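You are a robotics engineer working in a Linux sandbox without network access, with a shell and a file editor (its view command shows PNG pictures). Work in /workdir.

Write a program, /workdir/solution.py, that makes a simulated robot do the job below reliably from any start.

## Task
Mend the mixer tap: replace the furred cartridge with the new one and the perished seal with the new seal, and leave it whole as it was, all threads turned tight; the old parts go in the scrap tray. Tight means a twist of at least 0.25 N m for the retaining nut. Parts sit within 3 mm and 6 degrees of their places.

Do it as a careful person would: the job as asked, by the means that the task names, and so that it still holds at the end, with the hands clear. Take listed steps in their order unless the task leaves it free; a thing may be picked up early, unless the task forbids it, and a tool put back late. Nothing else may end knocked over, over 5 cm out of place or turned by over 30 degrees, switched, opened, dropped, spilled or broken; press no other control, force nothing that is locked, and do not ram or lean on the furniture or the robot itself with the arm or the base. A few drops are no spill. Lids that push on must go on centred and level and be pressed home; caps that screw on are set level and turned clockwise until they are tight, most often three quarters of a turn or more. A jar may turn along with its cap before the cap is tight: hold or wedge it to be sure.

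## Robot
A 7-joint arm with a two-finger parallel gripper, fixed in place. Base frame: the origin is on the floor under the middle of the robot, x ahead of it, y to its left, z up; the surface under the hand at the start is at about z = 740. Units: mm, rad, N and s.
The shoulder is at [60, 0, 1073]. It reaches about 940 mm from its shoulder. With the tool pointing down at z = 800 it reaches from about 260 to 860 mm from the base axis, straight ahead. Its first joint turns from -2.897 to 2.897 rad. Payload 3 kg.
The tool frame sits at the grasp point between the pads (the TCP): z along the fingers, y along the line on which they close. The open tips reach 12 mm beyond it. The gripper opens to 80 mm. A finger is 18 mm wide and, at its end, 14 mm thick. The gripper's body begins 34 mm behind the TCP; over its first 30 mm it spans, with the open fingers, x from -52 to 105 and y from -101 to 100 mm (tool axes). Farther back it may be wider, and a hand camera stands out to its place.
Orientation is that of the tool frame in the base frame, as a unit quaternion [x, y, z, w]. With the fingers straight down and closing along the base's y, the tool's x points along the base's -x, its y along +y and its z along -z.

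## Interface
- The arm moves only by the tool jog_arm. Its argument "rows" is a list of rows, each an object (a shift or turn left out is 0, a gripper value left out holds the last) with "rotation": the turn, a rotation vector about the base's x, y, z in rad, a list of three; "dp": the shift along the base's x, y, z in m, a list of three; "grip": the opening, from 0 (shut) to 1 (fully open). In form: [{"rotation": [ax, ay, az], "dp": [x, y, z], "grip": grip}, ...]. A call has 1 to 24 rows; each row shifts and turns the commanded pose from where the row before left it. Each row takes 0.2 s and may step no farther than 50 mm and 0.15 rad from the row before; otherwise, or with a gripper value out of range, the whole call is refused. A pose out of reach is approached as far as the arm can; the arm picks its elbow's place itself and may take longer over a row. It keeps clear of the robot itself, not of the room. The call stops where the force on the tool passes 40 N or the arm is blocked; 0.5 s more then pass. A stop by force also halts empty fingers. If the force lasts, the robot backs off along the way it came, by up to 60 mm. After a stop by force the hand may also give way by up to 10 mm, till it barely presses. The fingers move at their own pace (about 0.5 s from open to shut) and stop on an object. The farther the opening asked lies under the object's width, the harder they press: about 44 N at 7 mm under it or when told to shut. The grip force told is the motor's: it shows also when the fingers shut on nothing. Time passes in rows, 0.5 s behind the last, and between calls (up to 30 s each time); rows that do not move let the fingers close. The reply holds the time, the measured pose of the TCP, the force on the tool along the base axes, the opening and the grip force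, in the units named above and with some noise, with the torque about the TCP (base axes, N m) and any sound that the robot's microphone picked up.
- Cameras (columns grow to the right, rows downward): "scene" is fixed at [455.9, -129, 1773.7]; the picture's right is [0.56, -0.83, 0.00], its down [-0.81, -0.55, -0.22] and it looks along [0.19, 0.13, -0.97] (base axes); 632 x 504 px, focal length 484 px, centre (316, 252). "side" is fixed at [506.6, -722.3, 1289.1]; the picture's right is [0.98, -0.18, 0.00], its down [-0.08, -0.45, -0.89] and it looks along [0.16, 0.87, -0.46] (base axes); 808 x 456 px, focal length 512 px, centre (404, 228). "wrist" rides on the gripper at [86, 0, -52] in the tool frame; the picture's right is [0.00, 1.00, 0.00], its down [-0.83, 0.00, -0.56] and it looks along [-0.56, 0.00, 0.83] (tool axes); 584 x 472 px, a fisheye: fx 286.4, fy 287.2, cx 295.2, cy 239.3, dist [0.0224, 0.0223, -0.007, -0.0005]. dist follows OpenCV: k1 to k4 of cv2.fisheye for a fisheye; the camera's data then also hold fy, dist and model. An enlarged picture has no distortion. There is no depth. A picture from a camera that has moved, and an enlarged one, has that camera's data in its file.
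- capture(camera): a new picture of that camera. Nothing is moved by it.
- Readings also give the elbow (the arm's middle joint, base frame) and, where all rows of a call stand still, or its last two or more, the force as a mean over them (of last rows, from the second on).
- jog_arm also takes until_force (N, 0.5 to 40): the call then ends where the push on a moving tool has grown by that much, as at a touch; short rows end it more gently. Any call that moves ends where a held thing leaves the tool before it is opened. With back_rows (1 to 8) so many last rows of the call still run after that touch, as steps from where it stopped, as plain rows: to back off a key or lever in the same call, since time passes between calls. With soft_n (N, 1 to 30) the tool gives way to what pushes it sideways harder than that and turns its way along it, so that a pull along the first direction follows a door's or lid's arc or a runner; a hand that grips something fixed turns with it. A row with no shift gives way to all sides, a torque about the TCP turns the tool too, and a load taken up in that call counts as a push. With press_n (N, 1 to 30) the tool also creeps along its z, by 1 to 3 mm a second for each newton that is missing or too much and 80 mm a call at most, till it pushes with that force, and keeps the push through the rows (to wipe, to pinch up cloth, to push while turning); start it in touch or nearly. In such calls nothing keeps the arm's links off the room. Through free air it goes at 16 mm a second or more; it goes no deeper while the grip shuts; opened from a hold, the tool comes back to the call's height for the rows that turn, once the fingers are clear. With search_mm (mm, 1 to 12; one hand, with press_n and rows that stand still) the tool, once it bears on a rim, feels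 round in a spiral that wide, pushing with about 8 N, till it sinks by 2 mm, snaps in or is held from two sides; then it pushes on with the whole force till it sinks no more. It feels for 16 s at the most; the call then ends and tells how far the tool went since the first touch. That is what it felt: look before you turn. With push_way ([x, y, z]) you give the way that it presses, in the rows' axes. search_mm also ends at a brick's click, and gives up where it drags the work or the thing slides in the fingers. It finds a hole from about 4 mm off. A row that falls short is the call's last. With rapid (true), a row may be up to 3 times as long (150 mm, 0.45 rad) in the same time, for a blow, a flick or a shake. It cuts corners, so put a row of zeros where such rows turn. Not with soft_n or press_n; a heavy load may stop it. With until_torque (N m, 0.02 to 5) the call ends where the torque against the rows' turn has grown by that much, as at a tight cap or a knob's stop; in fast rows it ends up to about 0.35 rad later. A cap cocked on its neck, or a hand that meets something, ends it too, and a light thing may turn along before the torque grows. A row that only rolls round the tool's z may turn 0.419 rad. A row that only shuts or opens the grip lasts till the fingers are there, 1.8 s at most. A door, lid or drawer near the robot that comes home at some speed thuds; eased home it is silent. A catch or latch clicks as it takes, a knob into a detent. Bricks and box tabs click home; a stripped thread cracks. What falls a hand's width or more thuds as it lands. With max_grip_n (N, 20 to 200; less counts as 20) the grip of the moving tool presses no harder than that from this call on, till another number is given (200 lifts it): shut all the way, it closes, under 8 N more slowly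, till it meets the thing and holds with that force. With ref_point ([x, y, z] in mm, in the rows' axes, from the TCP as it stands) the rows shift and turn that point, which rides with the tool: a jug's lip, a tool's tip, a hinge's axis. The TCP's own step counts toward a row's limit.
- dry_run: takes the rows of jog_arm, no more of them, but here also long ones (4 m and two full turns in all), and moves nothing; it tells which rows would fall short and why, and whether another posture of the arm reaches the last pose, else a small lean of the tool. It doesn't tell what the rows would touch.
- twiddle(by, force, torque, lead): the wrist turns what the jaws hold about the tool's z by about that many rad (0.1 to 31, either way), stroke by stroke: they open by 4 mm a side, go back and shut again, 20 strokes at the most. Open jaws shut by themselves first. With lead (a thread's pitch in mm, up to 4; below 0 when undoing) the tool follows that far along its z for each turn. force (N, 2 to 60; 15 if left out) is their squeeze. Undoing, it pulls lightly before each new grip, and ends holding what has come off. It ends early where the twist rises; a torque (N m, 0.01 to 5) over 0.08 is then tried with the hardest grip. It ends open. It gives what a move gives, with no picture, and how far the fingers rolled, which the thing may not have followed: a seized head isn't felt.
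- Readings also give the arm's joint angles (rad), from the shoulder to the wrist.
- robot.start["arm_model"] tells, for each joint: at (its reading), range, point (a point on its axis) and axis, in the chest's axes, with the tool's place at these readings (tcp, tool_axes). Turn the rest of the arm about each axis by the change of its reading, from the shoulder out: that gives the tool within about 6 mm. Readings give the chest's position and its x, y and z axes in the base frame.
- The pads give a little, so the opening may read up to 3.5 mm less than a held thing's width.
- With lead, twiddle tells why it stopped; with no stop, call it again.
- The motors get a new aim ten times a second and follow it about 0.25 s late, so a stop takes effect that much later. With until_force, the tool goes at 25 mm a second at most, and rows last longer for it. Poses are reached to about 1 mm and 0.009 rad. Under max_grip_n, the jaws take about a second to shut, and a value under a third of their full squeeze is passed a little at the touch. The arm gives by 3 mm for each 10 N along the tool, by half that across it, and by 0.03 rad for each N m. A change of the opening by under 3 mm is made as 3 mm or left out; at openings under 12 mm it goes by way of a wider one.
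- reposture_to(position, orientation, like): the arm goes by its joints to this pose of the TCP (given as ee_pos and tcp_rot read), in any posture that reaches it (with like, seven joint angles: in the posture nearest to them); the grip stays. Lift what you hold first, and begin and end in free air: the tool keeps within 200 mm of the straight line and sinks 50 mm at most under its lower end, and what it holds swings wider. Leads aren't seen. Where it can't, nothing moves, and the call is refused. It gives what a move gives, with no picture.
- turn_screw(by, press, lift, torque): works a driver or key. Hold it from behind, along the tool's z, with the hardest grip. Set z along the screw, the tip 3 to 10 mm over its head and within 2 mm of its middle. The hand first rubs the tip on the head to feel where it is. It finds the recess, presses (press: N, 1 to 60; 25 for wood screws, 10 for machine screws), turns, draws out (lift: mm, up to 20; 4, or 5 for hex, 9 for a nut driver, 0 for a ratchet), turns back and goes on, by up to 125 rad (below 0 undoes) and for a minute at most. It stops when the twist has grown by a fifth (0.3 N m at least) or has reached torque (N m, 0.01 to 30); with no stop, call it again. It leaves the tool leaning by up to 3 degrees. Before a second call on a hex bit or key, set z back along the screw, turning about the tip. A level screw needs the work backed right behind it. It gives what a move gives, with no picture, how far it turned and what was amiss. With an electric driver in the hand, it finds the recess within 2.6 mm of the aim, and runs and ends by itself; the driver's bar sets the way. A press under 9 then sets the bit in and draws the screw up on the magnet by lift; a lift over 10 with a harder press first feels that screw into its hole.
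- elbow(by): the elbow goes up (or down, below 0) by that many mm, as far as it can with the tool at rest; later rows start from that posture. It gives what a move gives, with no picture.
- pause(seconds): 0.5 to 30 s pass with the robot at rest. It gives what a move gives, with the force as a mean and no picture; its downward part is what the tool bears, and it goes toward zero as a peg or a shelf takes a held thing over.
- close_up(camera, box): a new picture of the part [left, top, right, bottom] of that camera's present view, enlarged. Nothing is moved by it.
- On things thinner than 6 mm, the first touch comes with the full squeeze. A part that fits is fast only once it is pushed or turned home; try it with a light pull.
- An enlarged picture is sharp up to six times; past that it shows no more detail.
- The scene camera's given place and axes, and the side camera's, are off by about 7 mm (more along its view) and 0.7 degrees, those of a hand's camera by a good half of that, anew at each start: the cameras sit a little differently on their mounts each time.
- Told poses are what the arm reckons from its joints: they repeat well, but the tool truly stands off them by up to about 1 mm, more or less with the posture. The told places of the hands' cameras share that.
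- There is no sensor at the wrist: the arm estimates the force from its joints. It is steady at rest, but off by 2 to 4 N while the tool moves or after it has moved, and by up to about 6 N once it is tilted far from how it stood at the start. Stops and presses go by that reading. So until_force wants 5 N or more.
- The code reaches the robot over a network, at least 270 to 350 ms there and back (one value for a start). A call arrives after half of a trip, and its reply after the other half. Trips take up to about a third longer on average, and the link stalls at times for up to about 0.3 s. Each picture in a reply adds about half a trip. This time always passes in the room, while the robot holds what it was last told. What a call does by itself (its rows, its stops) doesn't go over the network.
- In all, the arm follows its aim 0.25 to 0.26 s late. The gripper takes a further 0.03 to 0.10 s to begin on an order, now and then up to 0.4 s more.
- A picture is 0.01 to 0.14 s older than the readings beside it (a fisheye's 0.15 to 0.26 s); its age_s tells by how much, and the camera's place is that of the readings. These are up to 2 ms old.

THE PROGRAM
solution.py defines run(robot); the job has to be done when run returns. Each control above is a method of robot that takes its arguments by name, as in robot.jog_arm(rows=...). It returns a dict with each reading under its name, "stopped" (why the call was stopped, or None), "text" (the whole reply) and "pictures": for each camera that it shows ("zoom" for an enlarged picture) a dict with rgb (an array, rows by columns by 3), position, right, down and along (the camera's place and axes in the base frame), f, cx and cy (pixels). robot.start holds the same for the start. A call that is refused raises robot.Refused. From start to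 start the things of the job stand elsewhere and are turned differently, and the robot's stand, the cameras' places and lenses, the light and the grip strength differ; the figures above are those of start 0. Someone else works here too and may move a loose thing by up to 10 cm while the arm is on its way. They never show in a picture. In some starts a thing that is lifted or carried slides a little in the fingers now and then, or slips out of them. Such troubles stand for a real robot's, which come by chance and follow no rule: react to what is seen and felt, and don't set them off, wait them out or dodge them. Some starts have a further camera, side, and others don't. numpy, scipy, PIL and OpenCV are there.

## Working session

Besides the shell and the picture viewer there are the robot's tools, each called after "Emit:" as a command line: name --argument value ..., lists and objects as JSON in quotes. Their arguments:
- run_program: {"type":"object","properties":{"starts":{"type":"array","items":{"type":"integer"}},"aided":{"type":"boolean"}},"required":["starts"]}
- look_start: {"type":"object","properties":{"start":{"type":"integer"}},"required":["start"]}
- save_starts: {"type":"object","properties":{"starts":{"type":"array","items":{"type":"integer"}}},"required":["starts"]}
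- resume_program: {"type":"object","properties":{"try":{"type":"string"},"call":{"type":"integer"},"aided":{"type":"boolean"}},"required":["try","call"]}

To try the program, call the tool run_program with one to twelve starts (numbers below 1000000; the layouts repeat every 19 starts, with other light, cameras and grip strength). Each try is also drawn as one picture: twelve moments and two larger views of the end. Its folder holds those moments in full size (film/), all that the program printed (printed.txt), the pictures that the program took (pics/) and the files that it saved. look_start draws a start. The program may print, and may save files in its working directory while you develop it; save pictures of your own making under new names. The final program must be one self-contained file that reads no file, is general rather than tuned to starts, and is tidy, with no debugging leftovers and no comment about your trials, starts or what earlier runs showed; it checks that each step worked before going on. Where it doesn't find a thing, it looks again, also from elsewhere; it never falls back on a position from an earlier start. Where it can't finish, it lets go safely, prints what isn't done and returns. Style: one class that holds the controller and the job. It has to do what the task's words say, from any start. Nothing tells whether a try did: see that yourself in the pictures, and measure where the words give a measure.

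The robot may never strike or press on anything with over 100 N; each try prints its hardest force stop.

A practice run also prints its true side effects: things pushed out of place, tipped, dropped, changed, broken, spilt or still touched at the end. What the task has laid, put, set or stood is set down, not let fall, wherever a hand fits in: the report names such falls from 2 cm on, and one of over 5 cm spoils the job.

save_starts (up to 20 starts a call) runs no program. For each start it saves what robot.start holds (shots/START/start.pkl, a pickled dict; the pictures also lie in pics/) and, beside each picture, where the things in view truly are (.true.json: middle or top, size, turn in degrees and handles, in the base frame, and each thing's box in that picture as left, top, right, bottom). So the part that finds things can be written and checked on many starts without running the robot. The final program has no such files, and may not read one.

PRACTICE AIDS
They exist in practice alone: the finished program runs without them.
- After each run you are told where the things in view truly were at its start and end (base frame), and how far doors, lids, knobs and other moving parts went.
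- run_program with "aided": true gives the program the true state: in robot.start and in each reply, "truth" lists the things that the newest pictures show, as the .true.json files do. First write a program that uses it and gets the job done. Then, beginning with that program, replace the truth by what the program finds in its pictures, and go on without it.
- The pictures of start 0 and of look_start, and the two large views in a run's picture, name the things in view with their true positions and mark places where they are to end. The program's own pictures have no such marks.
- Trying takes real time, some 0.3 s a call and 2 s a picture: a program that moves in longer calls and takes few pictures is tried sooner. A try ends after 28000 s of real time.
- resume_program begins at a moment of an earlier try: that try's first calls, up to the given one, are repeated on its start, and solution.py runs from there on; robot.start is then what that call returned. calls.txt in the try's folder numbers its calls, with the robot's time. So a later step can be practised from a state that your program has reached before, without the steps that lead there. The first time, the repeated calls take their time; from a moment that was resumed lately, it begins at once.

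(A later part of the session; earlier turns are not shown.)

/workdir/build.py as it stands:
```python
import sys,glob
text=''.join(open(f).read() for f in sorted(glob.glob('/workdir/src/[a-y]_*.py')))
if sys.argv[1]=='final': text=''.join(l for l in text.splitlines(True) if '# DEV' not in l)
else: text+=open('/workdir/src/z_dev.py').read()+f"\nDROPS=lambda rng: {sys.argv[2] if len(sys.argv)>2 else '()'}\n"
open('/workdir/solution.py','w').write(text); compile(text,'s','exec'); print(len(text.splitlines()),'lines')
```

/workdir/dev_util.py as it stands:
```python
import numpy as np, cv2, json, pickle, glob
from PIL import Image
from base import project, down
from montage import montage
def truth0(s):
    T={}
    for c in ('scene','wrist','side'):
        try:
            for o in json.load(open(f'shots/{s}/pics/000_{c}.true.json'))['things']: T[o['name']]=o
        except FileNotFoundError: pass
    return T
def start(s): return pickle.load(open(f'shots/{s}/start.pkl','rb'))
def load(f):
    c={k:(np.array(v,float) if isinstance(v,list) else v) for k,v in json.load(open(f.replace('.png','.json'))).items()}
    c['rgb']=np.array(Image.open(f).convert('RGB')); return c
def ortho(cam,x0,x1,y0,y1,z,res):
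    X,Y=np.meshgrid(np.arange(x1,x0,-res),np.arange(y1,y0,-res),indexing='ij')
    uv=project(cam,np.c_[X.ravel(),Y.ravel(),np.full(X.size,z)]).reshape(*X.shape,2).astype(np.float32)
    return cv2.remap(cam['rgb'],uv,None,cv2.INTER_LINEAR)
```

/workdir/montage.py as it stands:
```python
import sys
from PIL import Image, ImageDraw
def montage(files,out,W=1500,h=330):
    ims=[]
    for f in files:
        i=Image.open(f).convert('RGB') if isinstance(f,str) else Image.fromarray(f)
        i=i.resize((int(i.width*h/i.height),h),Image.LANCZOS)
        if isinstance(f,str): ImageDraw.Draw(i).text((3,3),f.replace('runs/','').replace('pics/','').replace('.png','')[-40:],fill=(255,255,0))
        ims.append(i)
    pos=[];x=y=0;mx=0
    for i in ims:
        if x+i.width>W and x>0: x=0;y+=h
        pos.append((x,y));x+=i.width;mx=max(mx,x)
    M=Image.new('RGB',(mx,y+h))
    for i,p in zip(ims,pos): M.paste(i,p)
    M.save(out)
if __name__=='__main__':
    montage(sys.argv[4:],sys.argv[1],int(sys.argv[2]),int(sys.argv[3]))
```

```bash
cd /workdir; cat src/g_handling.py
```

```text
    # ---- Choosing where to grip a part and where to leave it

    def seat_targets(self, part):
        """Like the other lists of targets: (cost, pose of the part, most lean of the tool)."""
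        return [(5 * abs(yaw), self.seat_of(part) @ frame(yaw=yaw), 0.36) for yaw in (YAWS if part.round else [0])]

    def tray_targets(self, part):
        targets = []
        pitches = sum(part.turns, ())
        for x, y, yaw, pitch in product((-30, -15, 0, 15, 30), (-20, 0, 20), YAWS, pitches):
            pose = self.tray.pose @ frame((x, y, 4)) @ resting(part.skin, part.middle, yaw, pitch)
            points = placed(pose, part.skin)
            if self.room(points + 9 * UP, part) > 7 and self.room(points, part, self.tray) > 8:
                cost = np.hypot(x - (15 if part.shape is SEAL else -30), y) / 2
                targets.append((cost, pose, 0.8))
        return targets

    def table_targets(self, part, pitches=None):
        """Free spots near the tap or, to turn a part to one of some pitches, nearer the robot."""
        others = cKDTree(np.vstack([placed(item.pose, item.skin)[:, :2] for item in self.things
                                    if item is not part and item.pose is not None]))
        places = placed(self.tap.pose, list(product(range(-300, -30, 20), range(-260, 261, 20), [0])))
        gaps = others.query(places[:, :2])[0] - part.size
        if pitches is None:
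            costs = norm(places - self.tap.pose[:3, 3], axis=1) / 10 + np.maximum(60 - gaps, 0) / 2
        else:
            costs = abs(norm(places[:, :2], axis=1) - 470) / 10 + np.maximum(130 - gaps, 0) / 4
        targets, chosen = [], []
        for index in np.argsort(costs):
            if len(chosen) < 4 and gaps[index] > 20 and all(norm(places[index] - other) > 70 for other in chosen):
                chosen.append(places[index])
                targets += [(costs[index] - costs.min(), shifted(resting(part.skin, part.middle, yaw, pitch), places[index]), 1.4)
                            for yaw, pitch in product(YAWS, pitches or part.turns[0])]
        return targets

    def strain(self, pose):
        """How awkward a tool pose is for the arm."""
        lean = np.arccos(min(-pose[2, 2], 1))
        along_arm = pose[:2, 2] @ unit(pose[:2, 3])
        return (22 * lean + 10 * lean ** 2 + 12 * along_arm ** 2
                + 2 * abs(wrapped(heading(pose[:, 1]) - np.pi / 2 - heading(self.tap.pose[:, 0]))))

    def access(self, pose, opening, part):
        """How well the open hand gets to a pose and away from it: above 0 if it does at all."""
        ease = self.ease(pose, opening, part) if self.reaches(pose) else 0
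        free = ease > 0 and self.ease(pose @ frame(-20 * UP), opening, part) > 0
        return ease if free and self.can_hover(pose @ BACK, opening) else 0

    def goals(self, part, hold, width, targets):
        """The (cost, tool pose), best first, that leave a part at one of its targets."""
        back = inv(hold)
        poses = [(cost, pose @ back) for cost, pose, lean in targets if -pose[2] @ back[:, 2] > np.cos(lean)]
        options = [(cost + self.strain(pose), pose) for cost, pose in poses]
        return self.best(options, lambda pose: self.access(pose, width + 10, part), 18)

    def grasps(self, part):
        """The ways to grip a part across its axis: (cost, tool pose, opening, width, hold)."""
        axis = part.pose[:3, 2]
        lowest = placed(part.pose, part.skin)[:, 2].min()
        if not part.round:
            yaws = heading(part.pose[:, 1]) + np.array([-np.pi, np.pi]) / 2
        elif norm(axis[:2]) > 0.17:
            yaws = heading(axis) + np.array([0, np.pi])
        else:
            yaws = heading(self.tap.pose[:, 0]) + np.arange(24) * np.pi / 12
        for yaw, (rank, (height, width, floor)), slant in product(yaws, enumerate(part.grips), np.arange(-39, 40) * 0.08):
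            lean = wrapped(slant - np.arctan2(axis @ frame(yaw=yaw)[:3, 0], axis[2]))
            if abs(lean) > 1.12:
                continue
            pose = tool_frame(placed(part.pose, UP * max(height, floor + tip_reach(slant))), yaw, lean)
            rise = max(0, lowest + tip_reach(lean) - pose[2, 3], self.table + 2 - placed(pose, HAND)[:, 2].min())
            pose = shifted(pose, UP * rise)
            hold = inv(pose) @ part.pose
            if part.round:
                hold = hold @ frame(yaw=heading(hold[1]) - np.pi / 2)
            x, _, z = placed(hold, UP * height)
            if abs(x) < 8 and z < 11.6:
                cost = self.strain(pose) + 8 * rank + rise + self.unrest * self.dice.random()
                yield cost, pose, width + 20, width, hold
                yield cost + 4, pose, width + 10, width, hold

    def plan(self, part, targets):
        """A grasp and the goal to which it can bring a part, or None."""
        known = {}

        def worth(pose, opening, width, hold):
            key = (width, *np.round(hold[:3] / (0.1, 2, 0.1, 3)).flat)
            if known.get(key, 0) is None or distance(
                    part.shape, placed(inv(part.pose), self.hand_at(pose, width + 3))).min() < 0.3:
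                return 0
            ease = self.access(pose, opening, part)
            if ease > 0 and key not in known:
                known[key] = next(self.goals(part, hold, width, targets), None)
            return ease + max(90 - known[key][0], 0) if ease > 0 and known[key] else 0

        for _, *grasp in islice(self.best(self.grasps(part), worth, 108), 30):
            pose, _, width, hold = grasp
            if self.can_follow(pose @ BACK, pose):
                for _, goal in islice(self.goals(part, hold, width, targets), 8):
                    if self.can_follow(pose, shifted(pose, 40 * UP), shifted(goal, 40 * UP), goal, goal @ BACK):
                        return grasp, goal
        return None

    # ---- Handling parts

    def take(self, part, pose, opening, width, hold):
        self.note("take", part, self.coordinates(pose), opening)  # DEV
        self.grip(opening)
        self.travel(pose @ BACK)
        lowest = placed(part.pose, part.skin)[:, 2].min()
        is_flat = placed(part.pose, UP * part.grips[0][0])[2] < lowest + 5 < self.table + 22
        beyond = 3 * is_flat  # the tips feel for what a thin part lies on
        if self.feel(shifted(pose, -beyond * UP), step=5, force=7) > 3.5 + beyond:
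            raise RuntimeError(f"the fingers met something on the way to the {part.name}")
        self.grip(0)
        if not -4 < self.width - width < 2.5:
            self.grip(opening)
            raise RuntimeError(f"the fingers missed the {part.name}")
        hold = shifted(hold, placed(inv(self.tool), pose[:3, 3]) * (1, 0, 1))
        was_at, part.pose, self.held, self.hold = part.pose, None, part, hold
        if part is self.nut and self.on_tap(was_at) and was_at[2, 3] < self.seat_of(part)[2, 3] + 8:
            self.unscrew()
        self.lift()

    def unscrew(self):
        self.held = None
        for _ in range(4):
            if "come off" in self.command("twiddle", by=-25, force=40, lead=-1.5):
                self.held = self.nut
                self.grip(0)
                return
        raise RuntimeError("the retaining nut did not come off")

    def over(self, pose, height):
        """The lowest pose with free room that lies at least a height above another."""
        level = self.floor(pose, self.width, pose[2, 3] + height)
        if level is None:
            raise RuntimeError("there is no room for the hand")
        return shifted(pose, UP * (level - pose[2, 3]))

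    def lift(self):
        self.move(shifted(self.aim, 12 * UP), step=3)
        self.move(self.over(self.aim, 20), step=12)

    def release(self):
        part, self.held = self.held, None
        part.pose = self.tool @ self.hold
        self.grip(self.width + 12)
        self.move(self.aim @ BACK, step=15)

    def set_down(self, goal):
        part = self.held
        self.note("set down", part, self.coordinates(goal))  # DEV
        target = goal @ self.hold
        self.travel(self.over(goal, 25))
        self.look_at_hold()
        if self.access(target @ inv(self.hold), self.width + 10, part) > 0:
            goal = target @ inv(self.hold)
            self.move(self.over(goal, 22), step=8)
        if not 0 < self.feel(shifted(goal, -16 * UP)) < 32:
            raise RuntimeError(f"the {part.name} found no footing")
        if part is self.handle and (goal @ self.hold)[2, 0] > 0.9:
            self.swing_down()
        self.release()

    def swing_down(self):
        """Lowers the handle, which stands on its lever's tip, while it pivots between the pads."""
        start, hinge, grip = self.tool @ self.hold, np.array(LEVER_TIP), UP * self.handle.grips[0][0]
        yaw, pitch = self.coordinates(self.aim)[3:5]
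        arc = []
        for share in np.linspace(0, 1, 9)[1:]:
            pose = start @ frame(hinge, pitch=share * (HANDLE_REST - HANDLE_ON_TIP)) @ frame(-hinge)
            arc.append(tool_frame(placed(pose, grip), yaw, -pitch * (1 - share)) @ frame(-placed(self.hold, grip)))
        self.move(*arc, step=5, until_force=18)
        self.hold = inv(self.tool) @ pose

    def tip_over(self, part):
        """Nudges the upper edge of the handle, which lies on its side, so that it rights itself."""
        edge = placed(part.pose, (-10, 19 * np.sign(part.pose[2, 1]), 19)) + 7 * UP
        way = unit(-part.pose[:3, 2] * (1, 1, 0))
        options = [(self.strain(pose), pose) for pose in (tool_frame(edge - 30 * way, heading(way) + yaw) for yaw in YAWS)]
        _, start = next(self.best(options, lambda pose: self.access(pose, 0, part), 18), (0, None))
        if start is None:
            raise RuntimeError(f"the hand can't get at the {part.name}")
        self.grip(0)
        self.travel(start @ BACK)
        self.move(start, shifted(start, 42 * way), step=4, until_force=8)
        self.move(self.aim @ BACK)
        part.last, part.pose = middle_of(part), None

    def let_go(self):
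        """After a setback: sets down what is still held, and frees the hand."""
        if self.held:
            with suppress(RuntimeError):
                part = self.held
                self.lift()
                stages = (self.goals(part, self.hold, self.width, self.table_targets(part, turn)) for turn in part.turns)
                for _, goal in islice(chain.from_iterable(stages), 1):
                    self.set_down(goal)
        with suppress(RuntimeError):
            if self.held:
                self.feel(shifted(self.aim, UP * (self.table - self.aim[2, 3])))
                self.release()
        with suppress(RuntimeError):
            self.grip(max(self.width, 12))
            if self.free_room(self.tool, self.width) < 9:
                self.move(self.aim @ BACK, step=10)

    # ---- The job

    def park(self, part, goal):
        self.set_down(goal)
        self.locate(part)

    def discard(self, part, goal):
        self.travel(self.over(goal, 70))
        score, pose = self.match(self.tray, self.evidence(self.tray, self.look()), [self.tray.pose], disc(15, 3), LEVEL)
        self.note("tray", self.tray, score, pose=pose)  # DEV
        if score > 0.8 * FOUND:
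            self.tray.pose = pose
        elif not self.sight(self.tray, pose[:3, 3], 300):
            self.tray.pose = pose
            raise RuntimeError("the scrap tray is nowhere to be seen")
        _, goal = next(self.goals(part, self.hold, self.width, self.tray_targets(part)), (0, None))
        if goal is None:
            raise RuntimeError("the hand can't get into the scrap tray")
        self.park(part, goal)
        if not self.in_tray(part):
            raise RuntimeError(f"the {part.name} is not in the scrap tray")

    def fit(self, part, goal):
        seat = goal @ self.hold
        clear = (NECK_TOP if part.shape is CARTRIDGE else STEM_TOP) + 6 - part.seat

        def proud():
            return (self.tool @ self.hold - seat)[2, 3]

        self.travel(self.over(goal, clear))
        for _ in range(3):
            self.look_at_hold()
            goal = seat @ inv(self.hold)
            if self.ease(goal, self.width + 10, part) <= 0:
                raise RuntimeError(f"the {part.name} has slid too far in the fingers")
            self.heard = ""
            self.move(shifted(goal, clear * UP), step=8)
            self.feel(shifted(goal, -12 * UP))
            self.note("fit", part, proud(), self.heard)  # DEV
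            if proud() > 6.5:
                self.command("jog_arm", rows=[STILL] * 4, press_n=10, search_mm=4, push_way=[0, 0, -1])
                self.note("search", part, proud(), self.reading["stopped"])  # DEV
                self.feel(shifted(self.aim, -(proud() + 12) * UP))
            if proud() < 6.5 and part is not self.nut:
                self.feel(shifted(self.aim, -30 * UP), step=1.5, force=24)
                self.note("press", part, proud(), self.heard)  # DEV
            if proud() < 6.5 and ("snap" in self.heard or part not in (self.dome, self.handle)):
                break
            self.move(shifted(self.aim, (clear + 3 - proud()) * UP), step=6)
        else:
            raise RuntimeError(f"the {part.name} did not go home")
        self.release()
        if part is self.nut:
            self.tighten()
        part.pose = seat
        if not self.confirm(part) or norm((part.pose - seat)[:3, 3]) > 2.8 or part.pose[2, 2] < 0.996:
            raise RuntimeError(f"the {part.name} does not sit right")
        part.pose = seat

    def tighten(self):
        pose = self.tap.pose @ tool_frame(UP * (self.nut.seat + 21), 0)
        self.travel(pose @ BACK)
        self.feel(pose, step=5)
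        for _ in range(4):
            stop = self.command("twiddle", by=25, force=30, lead=1.5, torque=0.5)
            self.note("twiddle", stop, (self.tool - pose)[:3, 3], self.reading.get("fingers rolled"))  # DEV
            if stop:
                break
        self.move(self.aim @ BACK, step=15)
        if "torque asked for" not in stop:
            raise RuntimeError("the retaining nut did not get tight")

    def transfer(self, part, targets, leave):
        """Brings a part to one of its targets, after righting it on the table if need be."""
        for _ in range(6):
            self.locate(part)
            if part is self.handle and abs(part.pose[2, 1]) > 0.6:
                self.tip_over(part)
                continue
            plan = self.plan(part, targets(part))
            if plan:
                self.take(part, *plan[0])
                return leave(part, plan[1])
            plan = next(filter(None, (self.plan(part, self.table_targets(part, turn)) for turn in part.turns)), None)
            if plan is None:
                raise RuntimeError(f"the hand can't get at the {part.name}")
            self.take(part, *plan[0])
            self.set_down(plan[1])
        raise RuntimeError(f"the {part.name} could not be stood upright")

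    def persist(self, step, *arguments):
        """Tries a step, a little differently each time, till it works; tells whether it did."""
        for attempt in range(8):
            self.unrest = 5 * max(attempt - 1, 0)
            try:
                step(*arguments)
                return True
            except RuntimeError as trouble:
                print(f"Setback: {trouble}.")
                self.let_go()
        return False

    def mend(self):
        steps = [("find the tap", self.find_tap), ("find the spares and the scrap tray", self.survey)]
        for part in (self.handle, self.dome, self.nut):
            steps.append((f"take off the {part.name}", self.transfer, part, self.table_targets, self.park))
        for part in (self.old_seal, self.old_cartridge):
            steps.append((f"scrap the {part.name}", self.transfer, part, self.tray_targets, self.discard))
        for part in (self.new_cartridge, self.new_seal, self.nut, self.dome, self.handle):
            steps.append((f"fit the {part.name}", self.transfer, part, self.seat_targets, self.fit))
        while steps and self.persist(*steps[0][1:]):
            del steps[0]
        with suppress(RuntimeError):
            self.travel(tool_frame([*unit(self.aim[:2, 3]) * 500, self.table + 345], heading(self.aim[:, 3])))
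        print(f"Not done: {', '.join(step[0] for step in steps)}." if steps else "The tap is mended.")


def run(robot):
    TapMender(robot).mend()
```

```bash
cd /workdir; cat tmp/plansim.py tmp/off.py edit.py last.sh; nproc; python3 build.py dev
```

```text
from off import *
import traceback
LF={}
class Sim(Off):
    verbose=False
    def setup(s,k):
        s.reset(); T=truth0(k); s.reading=dict(start(k)); s.aim=s.tool; s.table=740; s.events=[]
        s.load(dict(p=s.reading['ee_pos'],q=s.reading['tcp_rot'],w=80,pic=s.reading['pictures']['wrist']))
        t=T['mixer handle']; y=np.radians(t['yaw']+90)
        s.tap.pose=frame([*t['centre'][:2],740],y)@frame((29,0,0))
        for p in s.parts[:5]: p.pose=s.seat_of(p)
        def put(it,n,dy=0,pitch=0):
            t=T[n]; it.pose=shifted(resting(it.skin,it.middle,np.radians(t['yaw']+dy),pitch),[*(t.get('centre') or t['top'])[:2],740])
        put(s.tray,'scrap'); put(s.new_cartridge,'new cartridge')
        t=T['new seal']; s.block.pose=frame([*t['centre'][:2],740],np.radians(t['yaw']))@frame((-28,0,0))
        if k not in LF:
            for c in ('scene','wrist','side'):
                v=s.load(dict(p=s.reading['ee_pos'],q=s.reading['tcp_rot'],w=80,pic=start(k)['pictures'][c]),c)
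                LF[k]=next(iter(s.scan(s.leaflet,v,placed(s.tap.pose,[220,0,0]),480)),None)
                if LF[k] is not None: break
        s.leaflet.pose=LF[k]
        s.new_seal.pose=s.block.pose@frame(PEG); s.least=99
    def set(s,pose): s.reading['ee_pos']=pose[:3,3].copy(); s.reading['tcp_rot']=Rotation.from_matrix(pose[:3,:3]).as_quat()
    def command(s,name,**k):
        s.set(s.aim)
        if name=='twiddle': return 'come off torque asked for'
        return ''
    def grip(s,o): s.reading['gripper_width']=s.w if o==0 else min(o,80)
    def take(s,part,pose,opening,width,hold):
        s.w=width-.5; c=s.coordinates(pose); s.events.append(f'{part.name.split()[-1][:4]} y{np.degrees(c[3]):.0f} l{-np.degrees(c[4]):.0f} w{width:.0f}+{opening-width:.0f}'); super().take(part,pose,opening,width,hold)
    def tip_over(s,part):
        s.w=0; c=middle_of(part); y=heading(part.pose[:,0]); super().tip_over(part); s.events.append('tip'); part.pose=shifted(resting(part.skin,part.middle,y,-.23),[*c[:2],740])
    def locate(s,part):
        n=len(list(zip(range(2),s.close_views(part,middle_of(part),50)))); assert n==2,'views'
    def look_closely(s,*a): pass
    def evidence(s,*a): pass
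    def set_down(s,goal):
        s.travel(s.over(goal,14)); s.move(goal); c=s.coordinates(goal); s.events[-1]+=f'>{c[0]:.0f},{c[1]:.0f} y{np.degrees(c[3]):.0f} l{-np.degrees(c[4]):.0f}'
        if s.held is s.handle and (goal@s.hold)[2,0]>.9: s.swing_down(); s.events[-1]+=f' swing z{s.tool[2,3]:.0f}'
        s.release()
    def discard(s,part,goal): s.travel(s.over(goal,70)); s.set_down(goal)
    def fit(s,part,goal): s.travel(s.over(goal,30)); s.move(goal); c=s.coordinates(goal); s.events[-1]+=f'>FIT y{np.degrees(c[3]):.0f} l{-np.degrees(c[4]):.0f}'; s.release()
s=Sim(SimpleNamespace(start=start(0)))
def steps(s): return [(p,s.table_targets,s.park) for p in s.parts[:3]]+[(p,s.tray_targets,s.discard) for p in s.parts[3:5]]+[(p,s.seat_targets,s.fit) for p in (s.new_cartridge,s.new_seal,s.nut,s.dome,s.handle)]
if __name__=='__main__':
  for k in map(int,sys.argv[1:]):
    t0=time.time()
    try:
        s.setup(k)
        for st in steps(s): s.transfer(*st)
    except Exception as e: s.events.append('FAIL '+repr(e)+traceback.format_exc()[-300:])
    print(k,round(time.time()-t0),' | '.join(s.events).replace(' y0 l0','').replace(' y-0 l0','').replace(' y0 l-0','').replace(' y-0 l-0','').replace('+20',''),flush=True)
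import sys,time,pickle,glob; sys.path.insert(0,'/workdir')
from montage import montage
from dev_util import truth0,start
from PIL import Image
exec(''.join(open(f).read() for f in sorted(glob.glob('/workdir/src/[a-y]_*.py'))))
np.set_printoptions(precision=1,suppress=True,linewidth=200)
class Off(TapMender):
    def note(s,*a,**k): pass
    def can_follow(s,*a): return True
    def load(s,l,camera=None):
        s.reading=dict(ee_pos=l['p'],tcp_rot=l['q'],gripper_width=l['w']); s.aim=s.tool
        p=l['pic']; camera=camera or l.get('camera') or ('wrist' if norm(p['position']-s.tool[:3,3])<130 else 'scene')
        if 'poses' in l:
            s.mount,s.table,s.grey,s.hold=l['mount'],l['table'],dict(l['grey']),l['hold']; s.held=l['held'] and s.by(l['held'])
            for t in s.things: t.pose=l['poses'][t.name]
        s.grey.setdefault(camera,np.median(p['rgb'][p['rgb'].max(2)>20],axis=0)); v=s.view(p,camera)
        if v.dist is not None and camera=='wrist': s.wide=v
        return v
    def reset(s):
        s.grey={}; s.mount=np.eye(4); s.held=None
        for t in s.things: t.pose=None
    def by(s,n): return {t.name:t for t in s.things}[{'mixer handle':'handle','tap leaflet':'leaflet'}.get(n,n)]
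    def draw(s,item,pose,view,o=None,c=(0,255,0)):
        o=view.rgb.astype(np.uint8) if o is None else o
        for u,v in s.trace(item,pose,view)[1]: cv2.circle(o,(int(u*16),int(v*16)),18,c,-1,cv2.LINE_AA,4)
        return o
t0=time.time(); m=Off(SimpleNamespace(start=start(0)))
RUNS=[f'runs/015_start{s}' for s in (1,2,3,5,10,14)]+[f'runs/016_start{s}' for s in (0,4,6,7,9,12,13,16)]
M=pickle.load(open('tmp/mounts.pkl','rb'))
def log(r): return pickle.load(open(r+'/log.pkl','rb'))
def sub(f,a,b):
    import glob
    f=glob.glob('/workdir/src/'+f+'_*.py')[0]; s=open(f).read(); assert a in s,(f,a); open(f,'w').write(s.replace(a,b))
#!/bin/bash
# last.sh W h : print log + montage of last run
d=$(ls -d runs/* | tail -1)
cut -c1-${3:-260} $d/printed.txt
python3 montage.py tmp/m1.png ${1:-1500} ${2:-300} $(ls $d/pics/*.png | grep -v /000_)
2
1287 lines
```

Emit:
run_program --starts '[0,2,5,14]' --aided true

```text
start 0: the program ran to its end; ended at 695 s after 252 calls; force stops 0; side effects: none; picture: runs/021_start0/film.png
truly, at the start (base frame, mm): new cartridge middle [637.0, -55.0, 776.0], turned 141.0 degrees; new seal middle [639.0, -239.0, 765.0], turned -99.0 degrees; trim dome middle [738.0, 40.0, 873.0], turned -90.0 degrees; mixer handle middle [709.0, 40.0, 902.0], turned -90.0 degrees; scrap top [763.0, 310.0, 744.0], turned -92.0 degrees; spares block middle [643.0, -211.0, 753.0], turned -99.0 degrees
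truly, at the end (base frame, mm): new cartridge middle [739.0, 40.0, 870.0], turned 79.0 degrees; new seal middle [739.0, 40.0, 872.0], turned -98.0 degrees; trim dome middle [738.0, 40.0, 873.0], turned -90.0 degrees; mixer handle middle [709.0, 40.0, 902.0], turned -91.0 degrees; furred cartridge middle [768.0, 341.0, 780.0], turned -92.0 degrees; perished seal middle [764.0, 291.0, 746.0], turned -32.0 degrees; scrap top [764.0, 311.0, 744.0], turned -92.0 degrees; spares block middle [643.0, -212.0, 753.0], turned -99.0 degrees
The tap is mended.

start 2: the program ran to its end; ended at 701 s after 246 calls; force stops 0; side effects: none; picture: runs/021_start2/film.png
truly, at the start (base frame, mm): new cartridge middle [772.0, -61.0, 776.0], turned 175.0 degrees; new seal middle [669.0, -153.0, 765.0], turned -82.0 degrees; trim dome middle [788.0, 90.0, 873.0], turned -90.0 degrees; mixer handle middle [759.0, 90.0, 902.0], turned -90.0 degrees; scrap top [778.0, 352.0, 744.0], turned -85.0 degrees; spares block middle [665.0, -125.0, 753.0], turned -82.0 degrees
truly, at the end (base frame, mm): new cartridge middle [789.0, 90.0, 870.0], turned 177.0 degrees; new seal middle [789.0, 90.0, 872.0], turned -75.0 degrees; trim dome middle [788.0, 90.0, 873.0], turned -90.0 degrees; mixer handle middle [759.0, 90.0, 902.0], turned -90.0 degrees; furred cartridge middle [772.0, 383.0, 780.0], turned -85.0 degrees; perished seal middle [777.0, 339.0, 746.0], turned -26.0 degrees; scrap top [775.0, 353.0, 744.0], turned -85.0 degrees; spares block middle [665.0, -125.0, 753.0], turned -82.0 degrees
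The tap is mended.

start 5: the program ran to its end; ended at 724 s after 250 calls; force stops 0; side effects: none; picture: runs/021_start5/film.png
truly, at the start (base frame, mm): new cartridge middle [672.0, 29.0, 776.0], turned 79.0 degrees; new seal middle [636.0, -274.0, 765.0], turned -103.0 degrees; trim dome middle [788.0, -10.0, 873.0], turned -90.0 degrees; mixer handle middle [759.0, -10.0, 902.0], turned -90.0 degrees; scrap top [736.0, 213.0, 744.0], turned -53.0 degrees
truly, at the end (base frame, mm): new cartridge middle [788.0, -10.0, 870.0], turned 156.0 degrees; new seal middle [789.0, -11.0, 872.0], turned -104.0 degrees; trim dome middle [788.0, -10.0, 873.0], turned -91.0 degrees; mixer handle middle [759.0, -10.0, 902.0], turned -90.0 degrees; furred cartridge middle [716.0, 236.0, 780.0], turned -83.0 degrees; perished seal middle [744.0, 202.0, 746.0], turned -113.0 degrees; scrap top [737.0, 213.0, 744.0], turned -53.0 degrees; spares block middle [642.0, -248.0, 753.0], turned -103.0 degrees
The tap is mended.

start 14: the program ran to its end; ended at 702 s after 248 calls; force stops 0; side effects: none; picture: runs/021_start14/film.png
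truly, at the start (base frame, mm): new cartridge middle [762.0, -455.0, 776.0], turned -84.0 degrees; new seal middle [436.0, -536.0, 765.0], turned -121.0 degrees; trim dome middle [656.0, -458.0, 873.0], turned -135.0 degrees; mixer handle middle [636.0, -438.0, 902.0], turned -135.0 degrees; scrap top [744.0, -324.0, 744.0], turned -121.0 degrees
truly, at the end (base frame, mm): new cartridge middle [656.0, -458.0, 870.0], turned -100.0 degrees; new seal middle [656.0, -459.0, 872.0], turned -121.0 degrees; trim dome middle [656.0, -458.0, 873.0], turned -121.0 degrees; mixer handle middle [636.0, -438.0, 902.0], turned -135.0 degrees; furred cartridge middle [730.0, -349.0, 780.0], turned 179.0 degrees; perished seal middle [753.0, -306.0, 746.0], turned 178.0 degrees; scrap top [745.0, -324.0, 744.0], turned -121.0 degrees; spares block middle [450.0, -513.0, 753.0], turned -121.0 degrees
The tap is mended.
```

```bash
cd /workdir; grep '^##' runs/021_start0/trace.txt | cut -c1-190; grep -n twiddle runs/021_start*/trace.txt | cut -c1-330
```

```text
## 25 14 cal [-3.5  0.8  2.8 -0.  -0.  -0.   5.2  2.6 -0.6  0. ] 31 0.21
## 28 16 survey leaflet [920.9 -37.3 874.1] tilt 61 ERR [-22.1  -3.3   1.1] 0 [0.78]
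## 28 16 survey scrap tray [760.  308.6 754.1] tilt 0 ERR [-3.  -1.4  0.1] 0 [0.76]
## 28 17 survey spares block [ 643.4 -211.8  753.9] tilt 0 ERR [ 0.4 -0.8  0.9] 0 [0.79]
## 31 19 survey new cartridge [638.  -56.2 775.8] tilt 3 ERR [ 1.  -1.2 -0.2] 0 [0.62]
## 34 19 confirm handle [708.4  39.6 902.9] tilt 0 ERR [-0.6 -0.4  0.9] 0 0.86
## 34 20 take handle [708.4  39.6 902.9] tilt 0 [737.4  39.8 909.5] [0. 5.] 59
## 40 20 set down handle [708.6  39.3 940.1] tilt 0 [603.7 179.  760.5] [ 0. -9.]
## 44 20 hold handle [578.9 178.9 771.9] tilt 14 ERR [ 0.9 -0.1 -0.1] 13 0.79 [-1.3 -0.3  0.7]
## 44 20 hold handle [577.7 178.8 772.7] tilt 13 ERR [-0.3 -0.2  0.7] 13 0.77 [-0.1 -0.2  0.1]
## 51 21 confirm handle [577.1 179.1 747.7] tilt 12 ERR [-0.9 -0.9  0.7] 13 0.88
## 54 21 confirm trim dome [737.1  39.6 873.9] tilt 0 ERR [-0.9 -0.4  0.9] 0 0.79
## 54 24 take trim dome [737.1  39.6 873.9] tilt 0 [737.1  39.6 877.8] [0. 0.] 67
## 60 24 set down trim dome [736.7  39.8 917.6] tilt 0 [537.5 -21.1 758.3] [-0.  0.]
## 64 24 hold trim dome [536.9 -21.1 779.8] tilt 0 ERR [-2.1 -1.1  1.8] 0 0.78 [ 1.  -0.5 -0.5]
## 64 24 hold trim dome [537.6 -20.9 779.4] tilt 0 ERR [-1.4 -0.9  1.4] 0 0.76 [ 0.1 -0.4 -0.1]
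## 71 25 confirm trim dome [537.3 -20.7 755.9] tilt 0 ERR [-1.7 -0.7  0.9] 0 0.93
## 74 25 confirm retaining nut [737.3  39.6 870.7] tilt 1 ERR [-0.7 -0.4  0.7] 0 0.75
## 74 30 take retaining nut [737.3  39.6 870.7] tilt 1 [737.2  39.6 877.1] [0. 1.] 58.5
## 83 30 set down retaining nut [737.4  39.1 926. ] tilt 1 [537.1  78.9 756.4] [-0. -0.]
## 88 31 hold retaining nut [535.3  79.4 775.3] tilt 1 ERR [-0.7 -0.6  1.3] 0 0.86 [ 1.3 -0.3  0.5]
## 88 31 hold retaining nut [535.5  79.5 775.5] tilt 0 ERR [-0.5 -0.5  1.5] 0 0.83 [ 0.9 -0.2  0.3]
## 95 31 confirm retaining nut [536.9  79.6 750.9] tilt 1 ERR [-1.1 -0.4  0.9] 0 0.94
## 98 31 confirm perished seal [737.3  39.5 873.2] tilt 0 ERR [-0.7 -0.5  1.2] 0 0.74
## 98 37 take perished seal [737.3  39.5 873.2] tilt 0 [737.3  39.6 883.3] [0. 0.] 47.5
## 108 38 tray scrap tray [763.8 306.4 754.9] tilt 0 ERR [ 0.8 -3.6  0.9] 0 0.55
## 108 38 set down perished seal [759.7 293.7 816.3] tilt 0 [763.1 291.2 757.1] [58. -0.]
## 111 38 hold perished seal [761.8 290.5 773.8] tilt 1 ERR [-2.2 -1.5  1.8] 1 0.81 [ 2.1  0.5 -2.1]
## 111 38 hold perished seal [763.3 292.5 771.9] tilt 0 ERR [-0.7  0.5 -0.1] 1 0.79 [-0.4  0.2 -0.1]
## 118 39 confirm perished seal [763.8 291.  746.6] tilt 0 ERR [-0.2 -0.   0.6] 0 0.96
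## 121 39 confirm furred cartridge [737.6  39.  870.1] tilt 0 ERR [-0.4  0.   0.1] 0 0.78
## 121 40 take furred cartridge [737.6  39.  870.1] tilt 0 [737.4  39.  884.5] [0. 0.] 36.5
## 130 41 tray scrap tray [766.3 310.6 754.4] tilt 0 ERR [ 2.3 -0.4  0.4] 0 0.57
## 130 41 set down furred cartridge [765.1 336.5 850.7] tilt 0 [766.7 340.6 794.7] [-2. -0.]
## 133 42 hold furred cartridge [766.9 340.1 804.6] tilt 1 ERR [-0.1 -0.9 -0.4] 0 0.7 [ 0.6 -0.6  0.2]
## 133 42 hold furred cartridge [766.6 340.3 804.8] tilt 0 ERR [-0.4 -0.7 -0.2] 0 0.68 [ 0.2 -0.5  0. ]
## 140 42 confirm furred cartridge [766.9 341.3 780.2] tilt 0 ERR [-1.1  0.3  0.2] 0 0.78
## 143 42 confirm new cartridge [636.7 -55.3 775.9] tilt 1 ERR [-0.3 -0.3 -0.1] 0 0.88
## 143 43 take new cartridge [636.7 -55.3 775.9] tilt 1 [636.2 -55.2 790.3] [60. -0.] 36.5
## 153 44 hold new cartridge [741.1  39.3 930.1] tilt 3 ERR [ 3.1  0.3 -1.9] 1 0.69 [-2.1  0.5  1.4]
## 153 44 hold new cartridge [737.6  39.2 931.7] tilt 1 ERR [-0.4  0.2 -0.3] 1 0.66 [-0.   0.2 -0.1]
## 155 44 fit new cartridge [737.9  39.8 873.6] tilt 0 4.1 
## 156 44 press new cartridge [738.2  39.9 873.5] tilt 0 4.0 
## 161 44 confirm new cartridge [737.7  40.1 870.2] tilt 0 ERR [-0.3  0.1  0.2] 0 0.84
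## 164 44 confirm new seal [ 638.7 -239.2  766. ] tilt 0 ERR [-0.3 -0.2  1. ] 0 0.95
## 164 46 take new seal [ 638.7 -239.2  766. ] tilt 0 [ 638.6 -239.2  776.1] [ 0. -0.] 47.5
## 174 47 hold new seal [739.5  39.6 927.9] tilt 1 ERR [ 1.5  0.6 -1.1] 4 0.76 [-2.3  0.  -1.1]
## 174 47 hold new seal [737.   39.5 926.8] tilt 1 ERR [-1.   0.5 -2.2] 4 0.43 [0.2 0.  0.1]
## 176 47 fit new seal [737.7  39.5 884. ] tilt 0 10.21 
## 177 47 search new seal [738.7  39.9 872.6] tilt 1 -1.18 stopped in row 4: it sank and bears again, or is held from two sides; the commanded pose is now the measured one
## 179 47 press new seal [740.2  39.8 872.4] tilt 1 -1.36 
## 184 47 confirm new seal [737.9  39.9 872.8] tilt 0 ERR [-0.1 -0.1  0.8] 0 0.72
## 187 48 confirm retaining nut [536.9  79.4 750.8] tilt 1 ERR [-1.1 -0.6  0.8] 0 0.95
## 187 50 take retaining nut [536.9  79.4 750.8] tilt 1 [536.8  79.4 757.2] [0. 1.] 58.5
## 197 51 hold retaining nut [737.2  38.6 923.2] tilt 1 ERR [-0.8 -0.4  1.2] 1 0.85 [-0.6 -0.4 -0.2]
## 197 51 hold retaining nut [737.   38.8 923.1] tilt 0 ERR [-1.  -0.2  1.1] 1 0.84 [-0.4 -0.3 -0.1]
## 199 51 fit retaining nut [737.1  39.6 875.5] tilt 0 4.14 
## 204 51 twiddle  [ 0.6  0.6 -4.7] 17.8
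## 205 51 twiddle the twist at the wrist rose to the torque asked for [-0.2  0.2 -5.1] 3.68
## 209 51 confirm retaining nut [736.9  39.7 871.1] tilt 1 ERR [-1.1 -0.3  1.1] 0 0.75
## 212 52 confirm trim dome [537.5 -20.6 755.9] tilt 0 ERR [-1.5 -0.6  0.9] 0 0.93
## 212 54 take trim dome [537.5 -20.6 755.9] tilt 0 [537.5 -20.6 759.8] [0. 0.] 67
## 222 55 hold trim dome [736.9  39.  928.2] tilt 0 ERR [-2.1 -0.   1.2] 0 0.81 [ 0.4 -0.5 -0.1]
## 222 55 hold trim dome [737.1  39.1 928.1] tilt 0 ERR [-1.9  0.1  1.1] 0 0.81 [ 0.1 -0.4  0. ]
## 224 55 fit trim dome [736.9  39.7 875. ] tilt 0 1.61 
## 225 55 press trim dome [736.5  39.6 873.6] tilt 0 0.21 snap
## 230 55 confirm trim dome [737.   39.7 873.9] tilt 0 ERR [-1.  -0.3  0.9] 0 0.8
## 233 56 confirm handle [577.2 179.2 747.6] tilt 12 ERR [-0.8 -0.8  0.6] 13 0.9
## 233 56 take handle [577.2 179.2 747.6] tilt 12 [604.1 179.3 760.3] [ 0. -8.] 59
## 243 57 hold handle [707.6  39.1 939. ] tilt 0 ERR [-0.4  0.1 -0. ] 0 0.82 [ 0.  -0.4  0.7]
## 243 57 hold handle [707.5  39.1 939.5] tilt 0 ERR [-0.5  0.1  0.5] 0 0.8 [ 0.2 -0.3  0.3]
## 245 57 fit handle [708.7  39.7 904. ] tilt 0 1.71 
## 246 57 press handle [708.8  39.8 902.3] tilt 0 0.11 snap
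## 251 57 confirm handle [709.4  39.8 902.4] tilt 0 ERR [ 0.4 -0.2  0.4] 0 0.87
## 252 57 END 694.5
runs/021_start0/trace.txt:98:79 twiddle {'by': -25, 'force': 40, 'lead': -1.5} 227.8 [738.3, 40.5, 881.4] [-0.4, 0.6, 0.6] 58.2 [-0.489, 0.747, 0.66, 1.651, -0.55, 0.942, -3.477]
runs/021_start0/trace.txt:99:80 twiddle {'by': -25, 'force': 40, 'lead': -1.5} 244.9 [737.5, 39.2, 886.5] [0.0, 0.9, -0.8] 38.1 [-0.496, 0.737, 0.665, 1.656, -0.545, 0.948, -3.477] it has come off its thread and is still held
runs/021_start0/trace.txt:261:204 twiddle {'by': 25, 'force': 30, 'lead': 1.5, 'torque': 0.5} 563.3 [737.9, 40.0, 876.9] [-0.6, 1.0, 0.9] 58.2 [0.38, 0.661, -0.37, 1.677, 0.281, 0.855, 1.998]
runs/021_start0/trace.txt:262:## 204 51 twiddle  [ 0.6  0.6 -4.7] 17.8
runs/021_start0/trace.txt:263:205 twiddle {'by': 25, 'force': 30, 'lead': 1.5, 'torque': 0.5} 601.0 [737.1, 39.6, 876.5] [-0.5, 2.2, 0.8] 58.9 [-0.017, 0.621, 0.086, 1.695, -0.065, 0.822, -0.284] the twist at the wrist rose to the torque asked for
runs/021_start0/trace.txt:264:## 205 51 twiddle the twist at the wrist rose to the torque asked for [-0.2  0.2 -5.1] 3.68
runs/021_start14/trace.txt:92:73 twiddle {'by': -25, 'force': 40, 'lead': -1.5} 229.3 [656.1, -457.9, 880.8] [1.6, 0.4, -1.1] 58.5 [-0.92, 0.908, 0.398, 1.236, -0.37, 1.075, -3.375]
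runs/021_start14/trace.txt:93:74 twiddle {'by': -25, 'force': 40, 'lead': -1.5} 246.3 [656.8, -458.3, 886.9] [0.3, -0.2, -0.8] 38.4 [-0.918, 0.902, 0.396, 1.229, -0.363, 1.089, -3.375] it has come off its thread and is still held
runs/021_start14/trace.txt:253:196 twiddle {'by': 25, 'force': 30, 'lead': 1.5, 'torque': 0.5} 565.7 [655.2, -458.3, 879.4] [0.5, 0.4, 0.0] 57.4 [-0.328, 0.927, -0.489, 1.246, 0.438, 1.075, 1.866]
runs/021_start14/trace.txt:254:## 196 64 twiddle  [-0.4  0.9 -1.8] 17.63
runs/021_start14/trace.txt:255:197 twiddle {'by': 25, 'force': 30, 'lead': 1.5, 'torque': 0.5} 589.4 [656.1, -458.0, 879.2] [-0.2, -0.8, -1.4] 57.4 [-0.611, 0.867, -0.065, 1.248, 0.052, 1.037, -0.511] the twist at the wrist rose to the torque asked for
runs/021_start14/trace.txt:256:## 197 64 twiddle the twist at the wrist rose to the torque asked for [ 0.5  1.2 -2. ] 1.5
runs/021_start2/trace.txt:95:76 twiddle {'by': -25, 'force': 40, 'lead': -1.5} 234.8 [787.8, 89.3, 878.2] [0.1, 0.2, -0.9] 58.4 [-0.318, 0.904, 0.621, 1.361, -0.569, 1.054, -3.451]
runs/021_start2/trace.txt:96:77 twiddle {'by': -25, 'force': 40, 'lead': -1.5} 252.3 [786.6, 88.2, 883.5] [0.5, 0.3, -1.6] 38.4 [-0.304, 0.883, 0.593, 1.37, -0.536, 1.052, -3.288] it has come off its thread and is still held
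runs/021_start2/trace.txt:255:198 twiddle {'by': 25, 'force': 30, 'lead': 1.5, 'torque': 0.5} 580.0 [788.0, 89.3, 877.4] [0.2, 0.6, -0.4] 58.4 [0.335, 0.81, -0.286, 1.396, 0.267, 0.962, 1.752]
runs/021_start2/trace.txt:256:## 198 60 twiddle  [-0.  -0.1 -2.6] 17.45
runs/021_start2/trace.txt:257:199 twiddle {'by': 25, 'force': 30, 'lead': 1.5, 'torque': 0.5} 605.0 [787.3, 88.5, 877.0] [-0.9, -0.2, 0.1] 58.4 [0.047, 0.791, 0.098, 1.396, -0.08, 0.953, -0.279] the twist at the wrist rose to the torque asked for
runs/021_start2/trace.txt:258:## 199 60 twiddle the twist at the wrist rose to the torque asked for [-0.7 -0.9 -3. ] 1.52
runs/021_start5/trace.txt:95:76 twiddle {'by': -25, 'force': 40, 'lead': -1.5} 243.9 [788.5, -9.0, 879.7] [-1.0, 0.1, 0.7] 58.2 [-0.457, 0.885, 0.614, 1.388, -0.55, 1.045, -3.417]
runs/021_start5/trace.txt:96:77 twiddle {'by': -25, 'force': 40, 'lead': -1.5} 261.7 [788.5, -9.5, 885.6] [-2.7, 1.6, -2.0] 38.2 [-0.454, 0.874, 0.611, 1.386, -0.536, 1.054, -3.424] it has come off its thread and is still held
runs/021_start5/trace.txt:260:202 twiddle {'by': 25, 'force': 30, 'lead': 1.5, 'torque': 0.5} 599.1 [788.6, -9.1, 875.5] [-0.5, -0.7, 0.3] 58.2 [0.265, 0.817, -0.368, 1.412, 0.318, 0.969, 1.92]
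runs/021_start5/trace.txt:261:## 202 74 twiddle  [ 1.6  0.2 -5.5] 17.8
runs/021_start5/trace.txt:262:203 twiddle {'by': 25, 'force': 30, 'lead': 1.5, 'torque': 0.5} 623.5 [788.4, -9.1, 875.6] [-1.6, -0.1, 1.0] 58.4 [0.112, 0.782, -0.161, 1.424, 0.133, 0.939, 0.833] the twist at the wrist rose to the torque asked for
runs/021_start5/trace.txt:263:## 203 74 twiddle the twist at the wrist rose to the torque asked for [ 1.4  0.2 -5.4] 1.47
```

View /workdir/runs/021_start0/film.png

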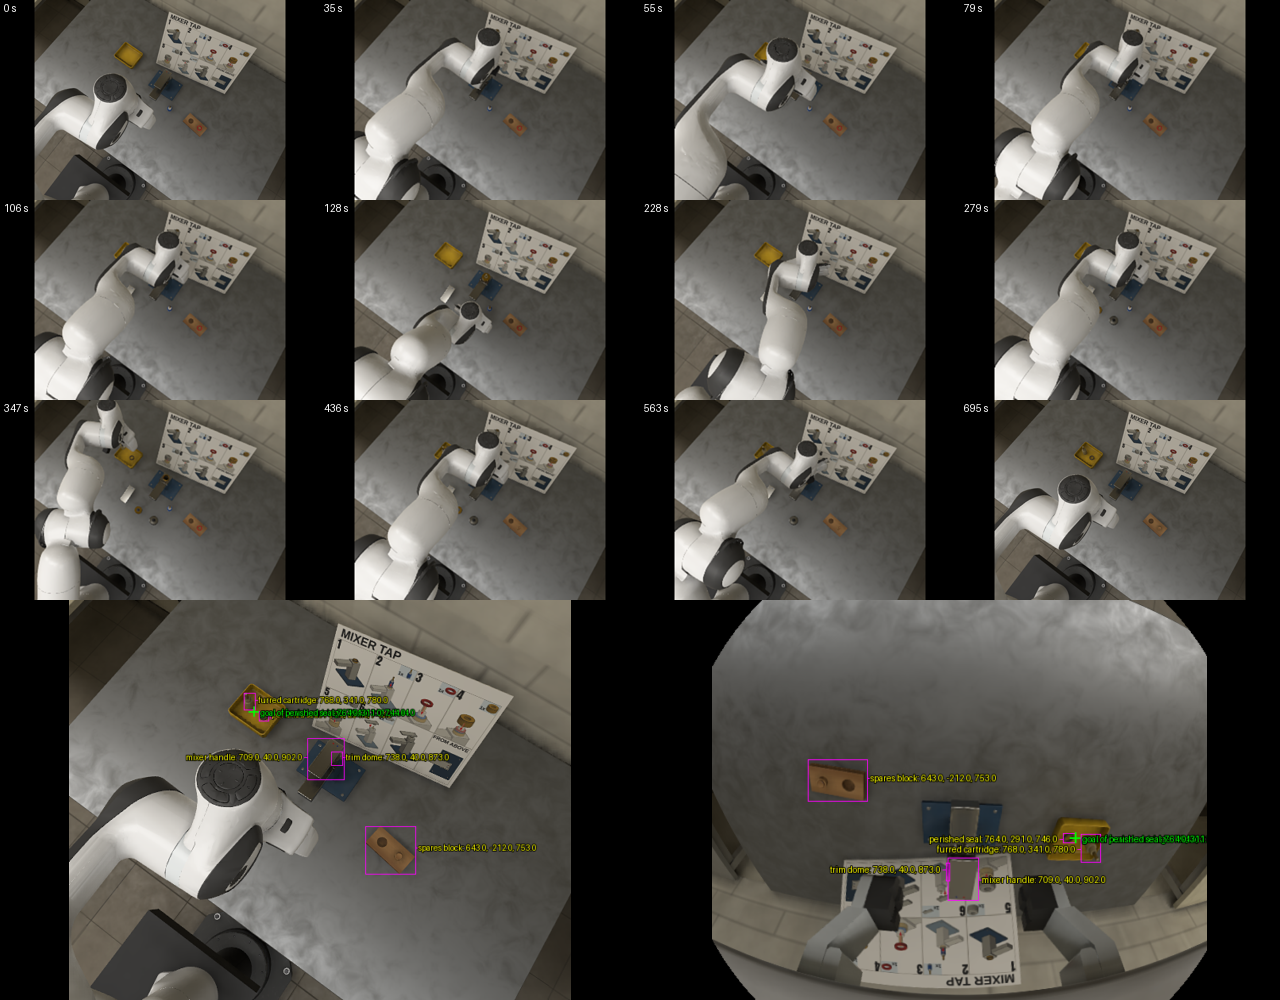

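```bash
cd /workdir; ls runs/00[1-3]*/pics | head -60; ls runs/021_start0 | head -50
```

```text
runs/002_start0/pics:
000_scene.json
000_scene.png
000_side.json
000_side.png
000_wrist.json
000_wrist.png
001_zoom.json
001_zoom.png
002_zoom.json
002_zoom.png
003_zoom.json
003_zoom.png
004_zoom.json
004_zoom.png
005_zoom.json
005_zoom.png
006_zoom.json
006_zoom.png
007_zoom.json
007_zoom.png

runs/003_start0/pics:
000_scene.json
000_scene.png
000_side.json
000_side.png
000_wrist.json
000_wrist.png
002_wrist.json
002_wrist.png
004_wrist.json
004_wrist.png
005_zoom.json
005_zoom.png
009_wrist.json
009_wrist.png
010_zoom.json
010_zoom.png
023_wrist.json
023_wrist.png
024_zoom.json
024_zoom.png
025_side.json
025_side.png
calls.txt
film
film.png
log.pkl
o0034_confirm.jpg
o0044_hold.jpg
o0051_confirm.jpg
o0054_confirm.jpg
o0064_hold.jpg
o0071_confirm.jpg
o0074_confirm.jpg
o0088_hold.jpg
o0095_confirm.jpg
o0098_confirm.jpg
o0111_hold.jpg
o0118_confirm.jpg
o0121_confirm.jpg
o0133_hold.jpg
o0140_confirm.jpg
o0143_confirm.jpg
o0153_hold.jpg
o0161_confirm.jpg
o0164_confirm.jpg
o0174_hold.jpg
o0184_confirm.jpg
o0187_confirm.jpg
o0197_hold.jpg
o0209_confirm.jpg
o0212_confirm.jpg
o0222_hold.jpg
o0230_confirm.jpg
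o0233_confirm.jpg
o0243_hold.jpg
o0251_confirm.jpg
pics
printed.txt
solution.py
trace.txt
```

```bash
cd /workdir; python3 montage.py tmp/m1.png 1600 400 runs/002_start0/pics/00[1-7]_zoom.png; python3 montage.py tmp/m2.png 1600 320 runs/021_start0/o01[2-9]*.jpg runs/021_start0/o02*.jpg
```

```text
(no output)
```

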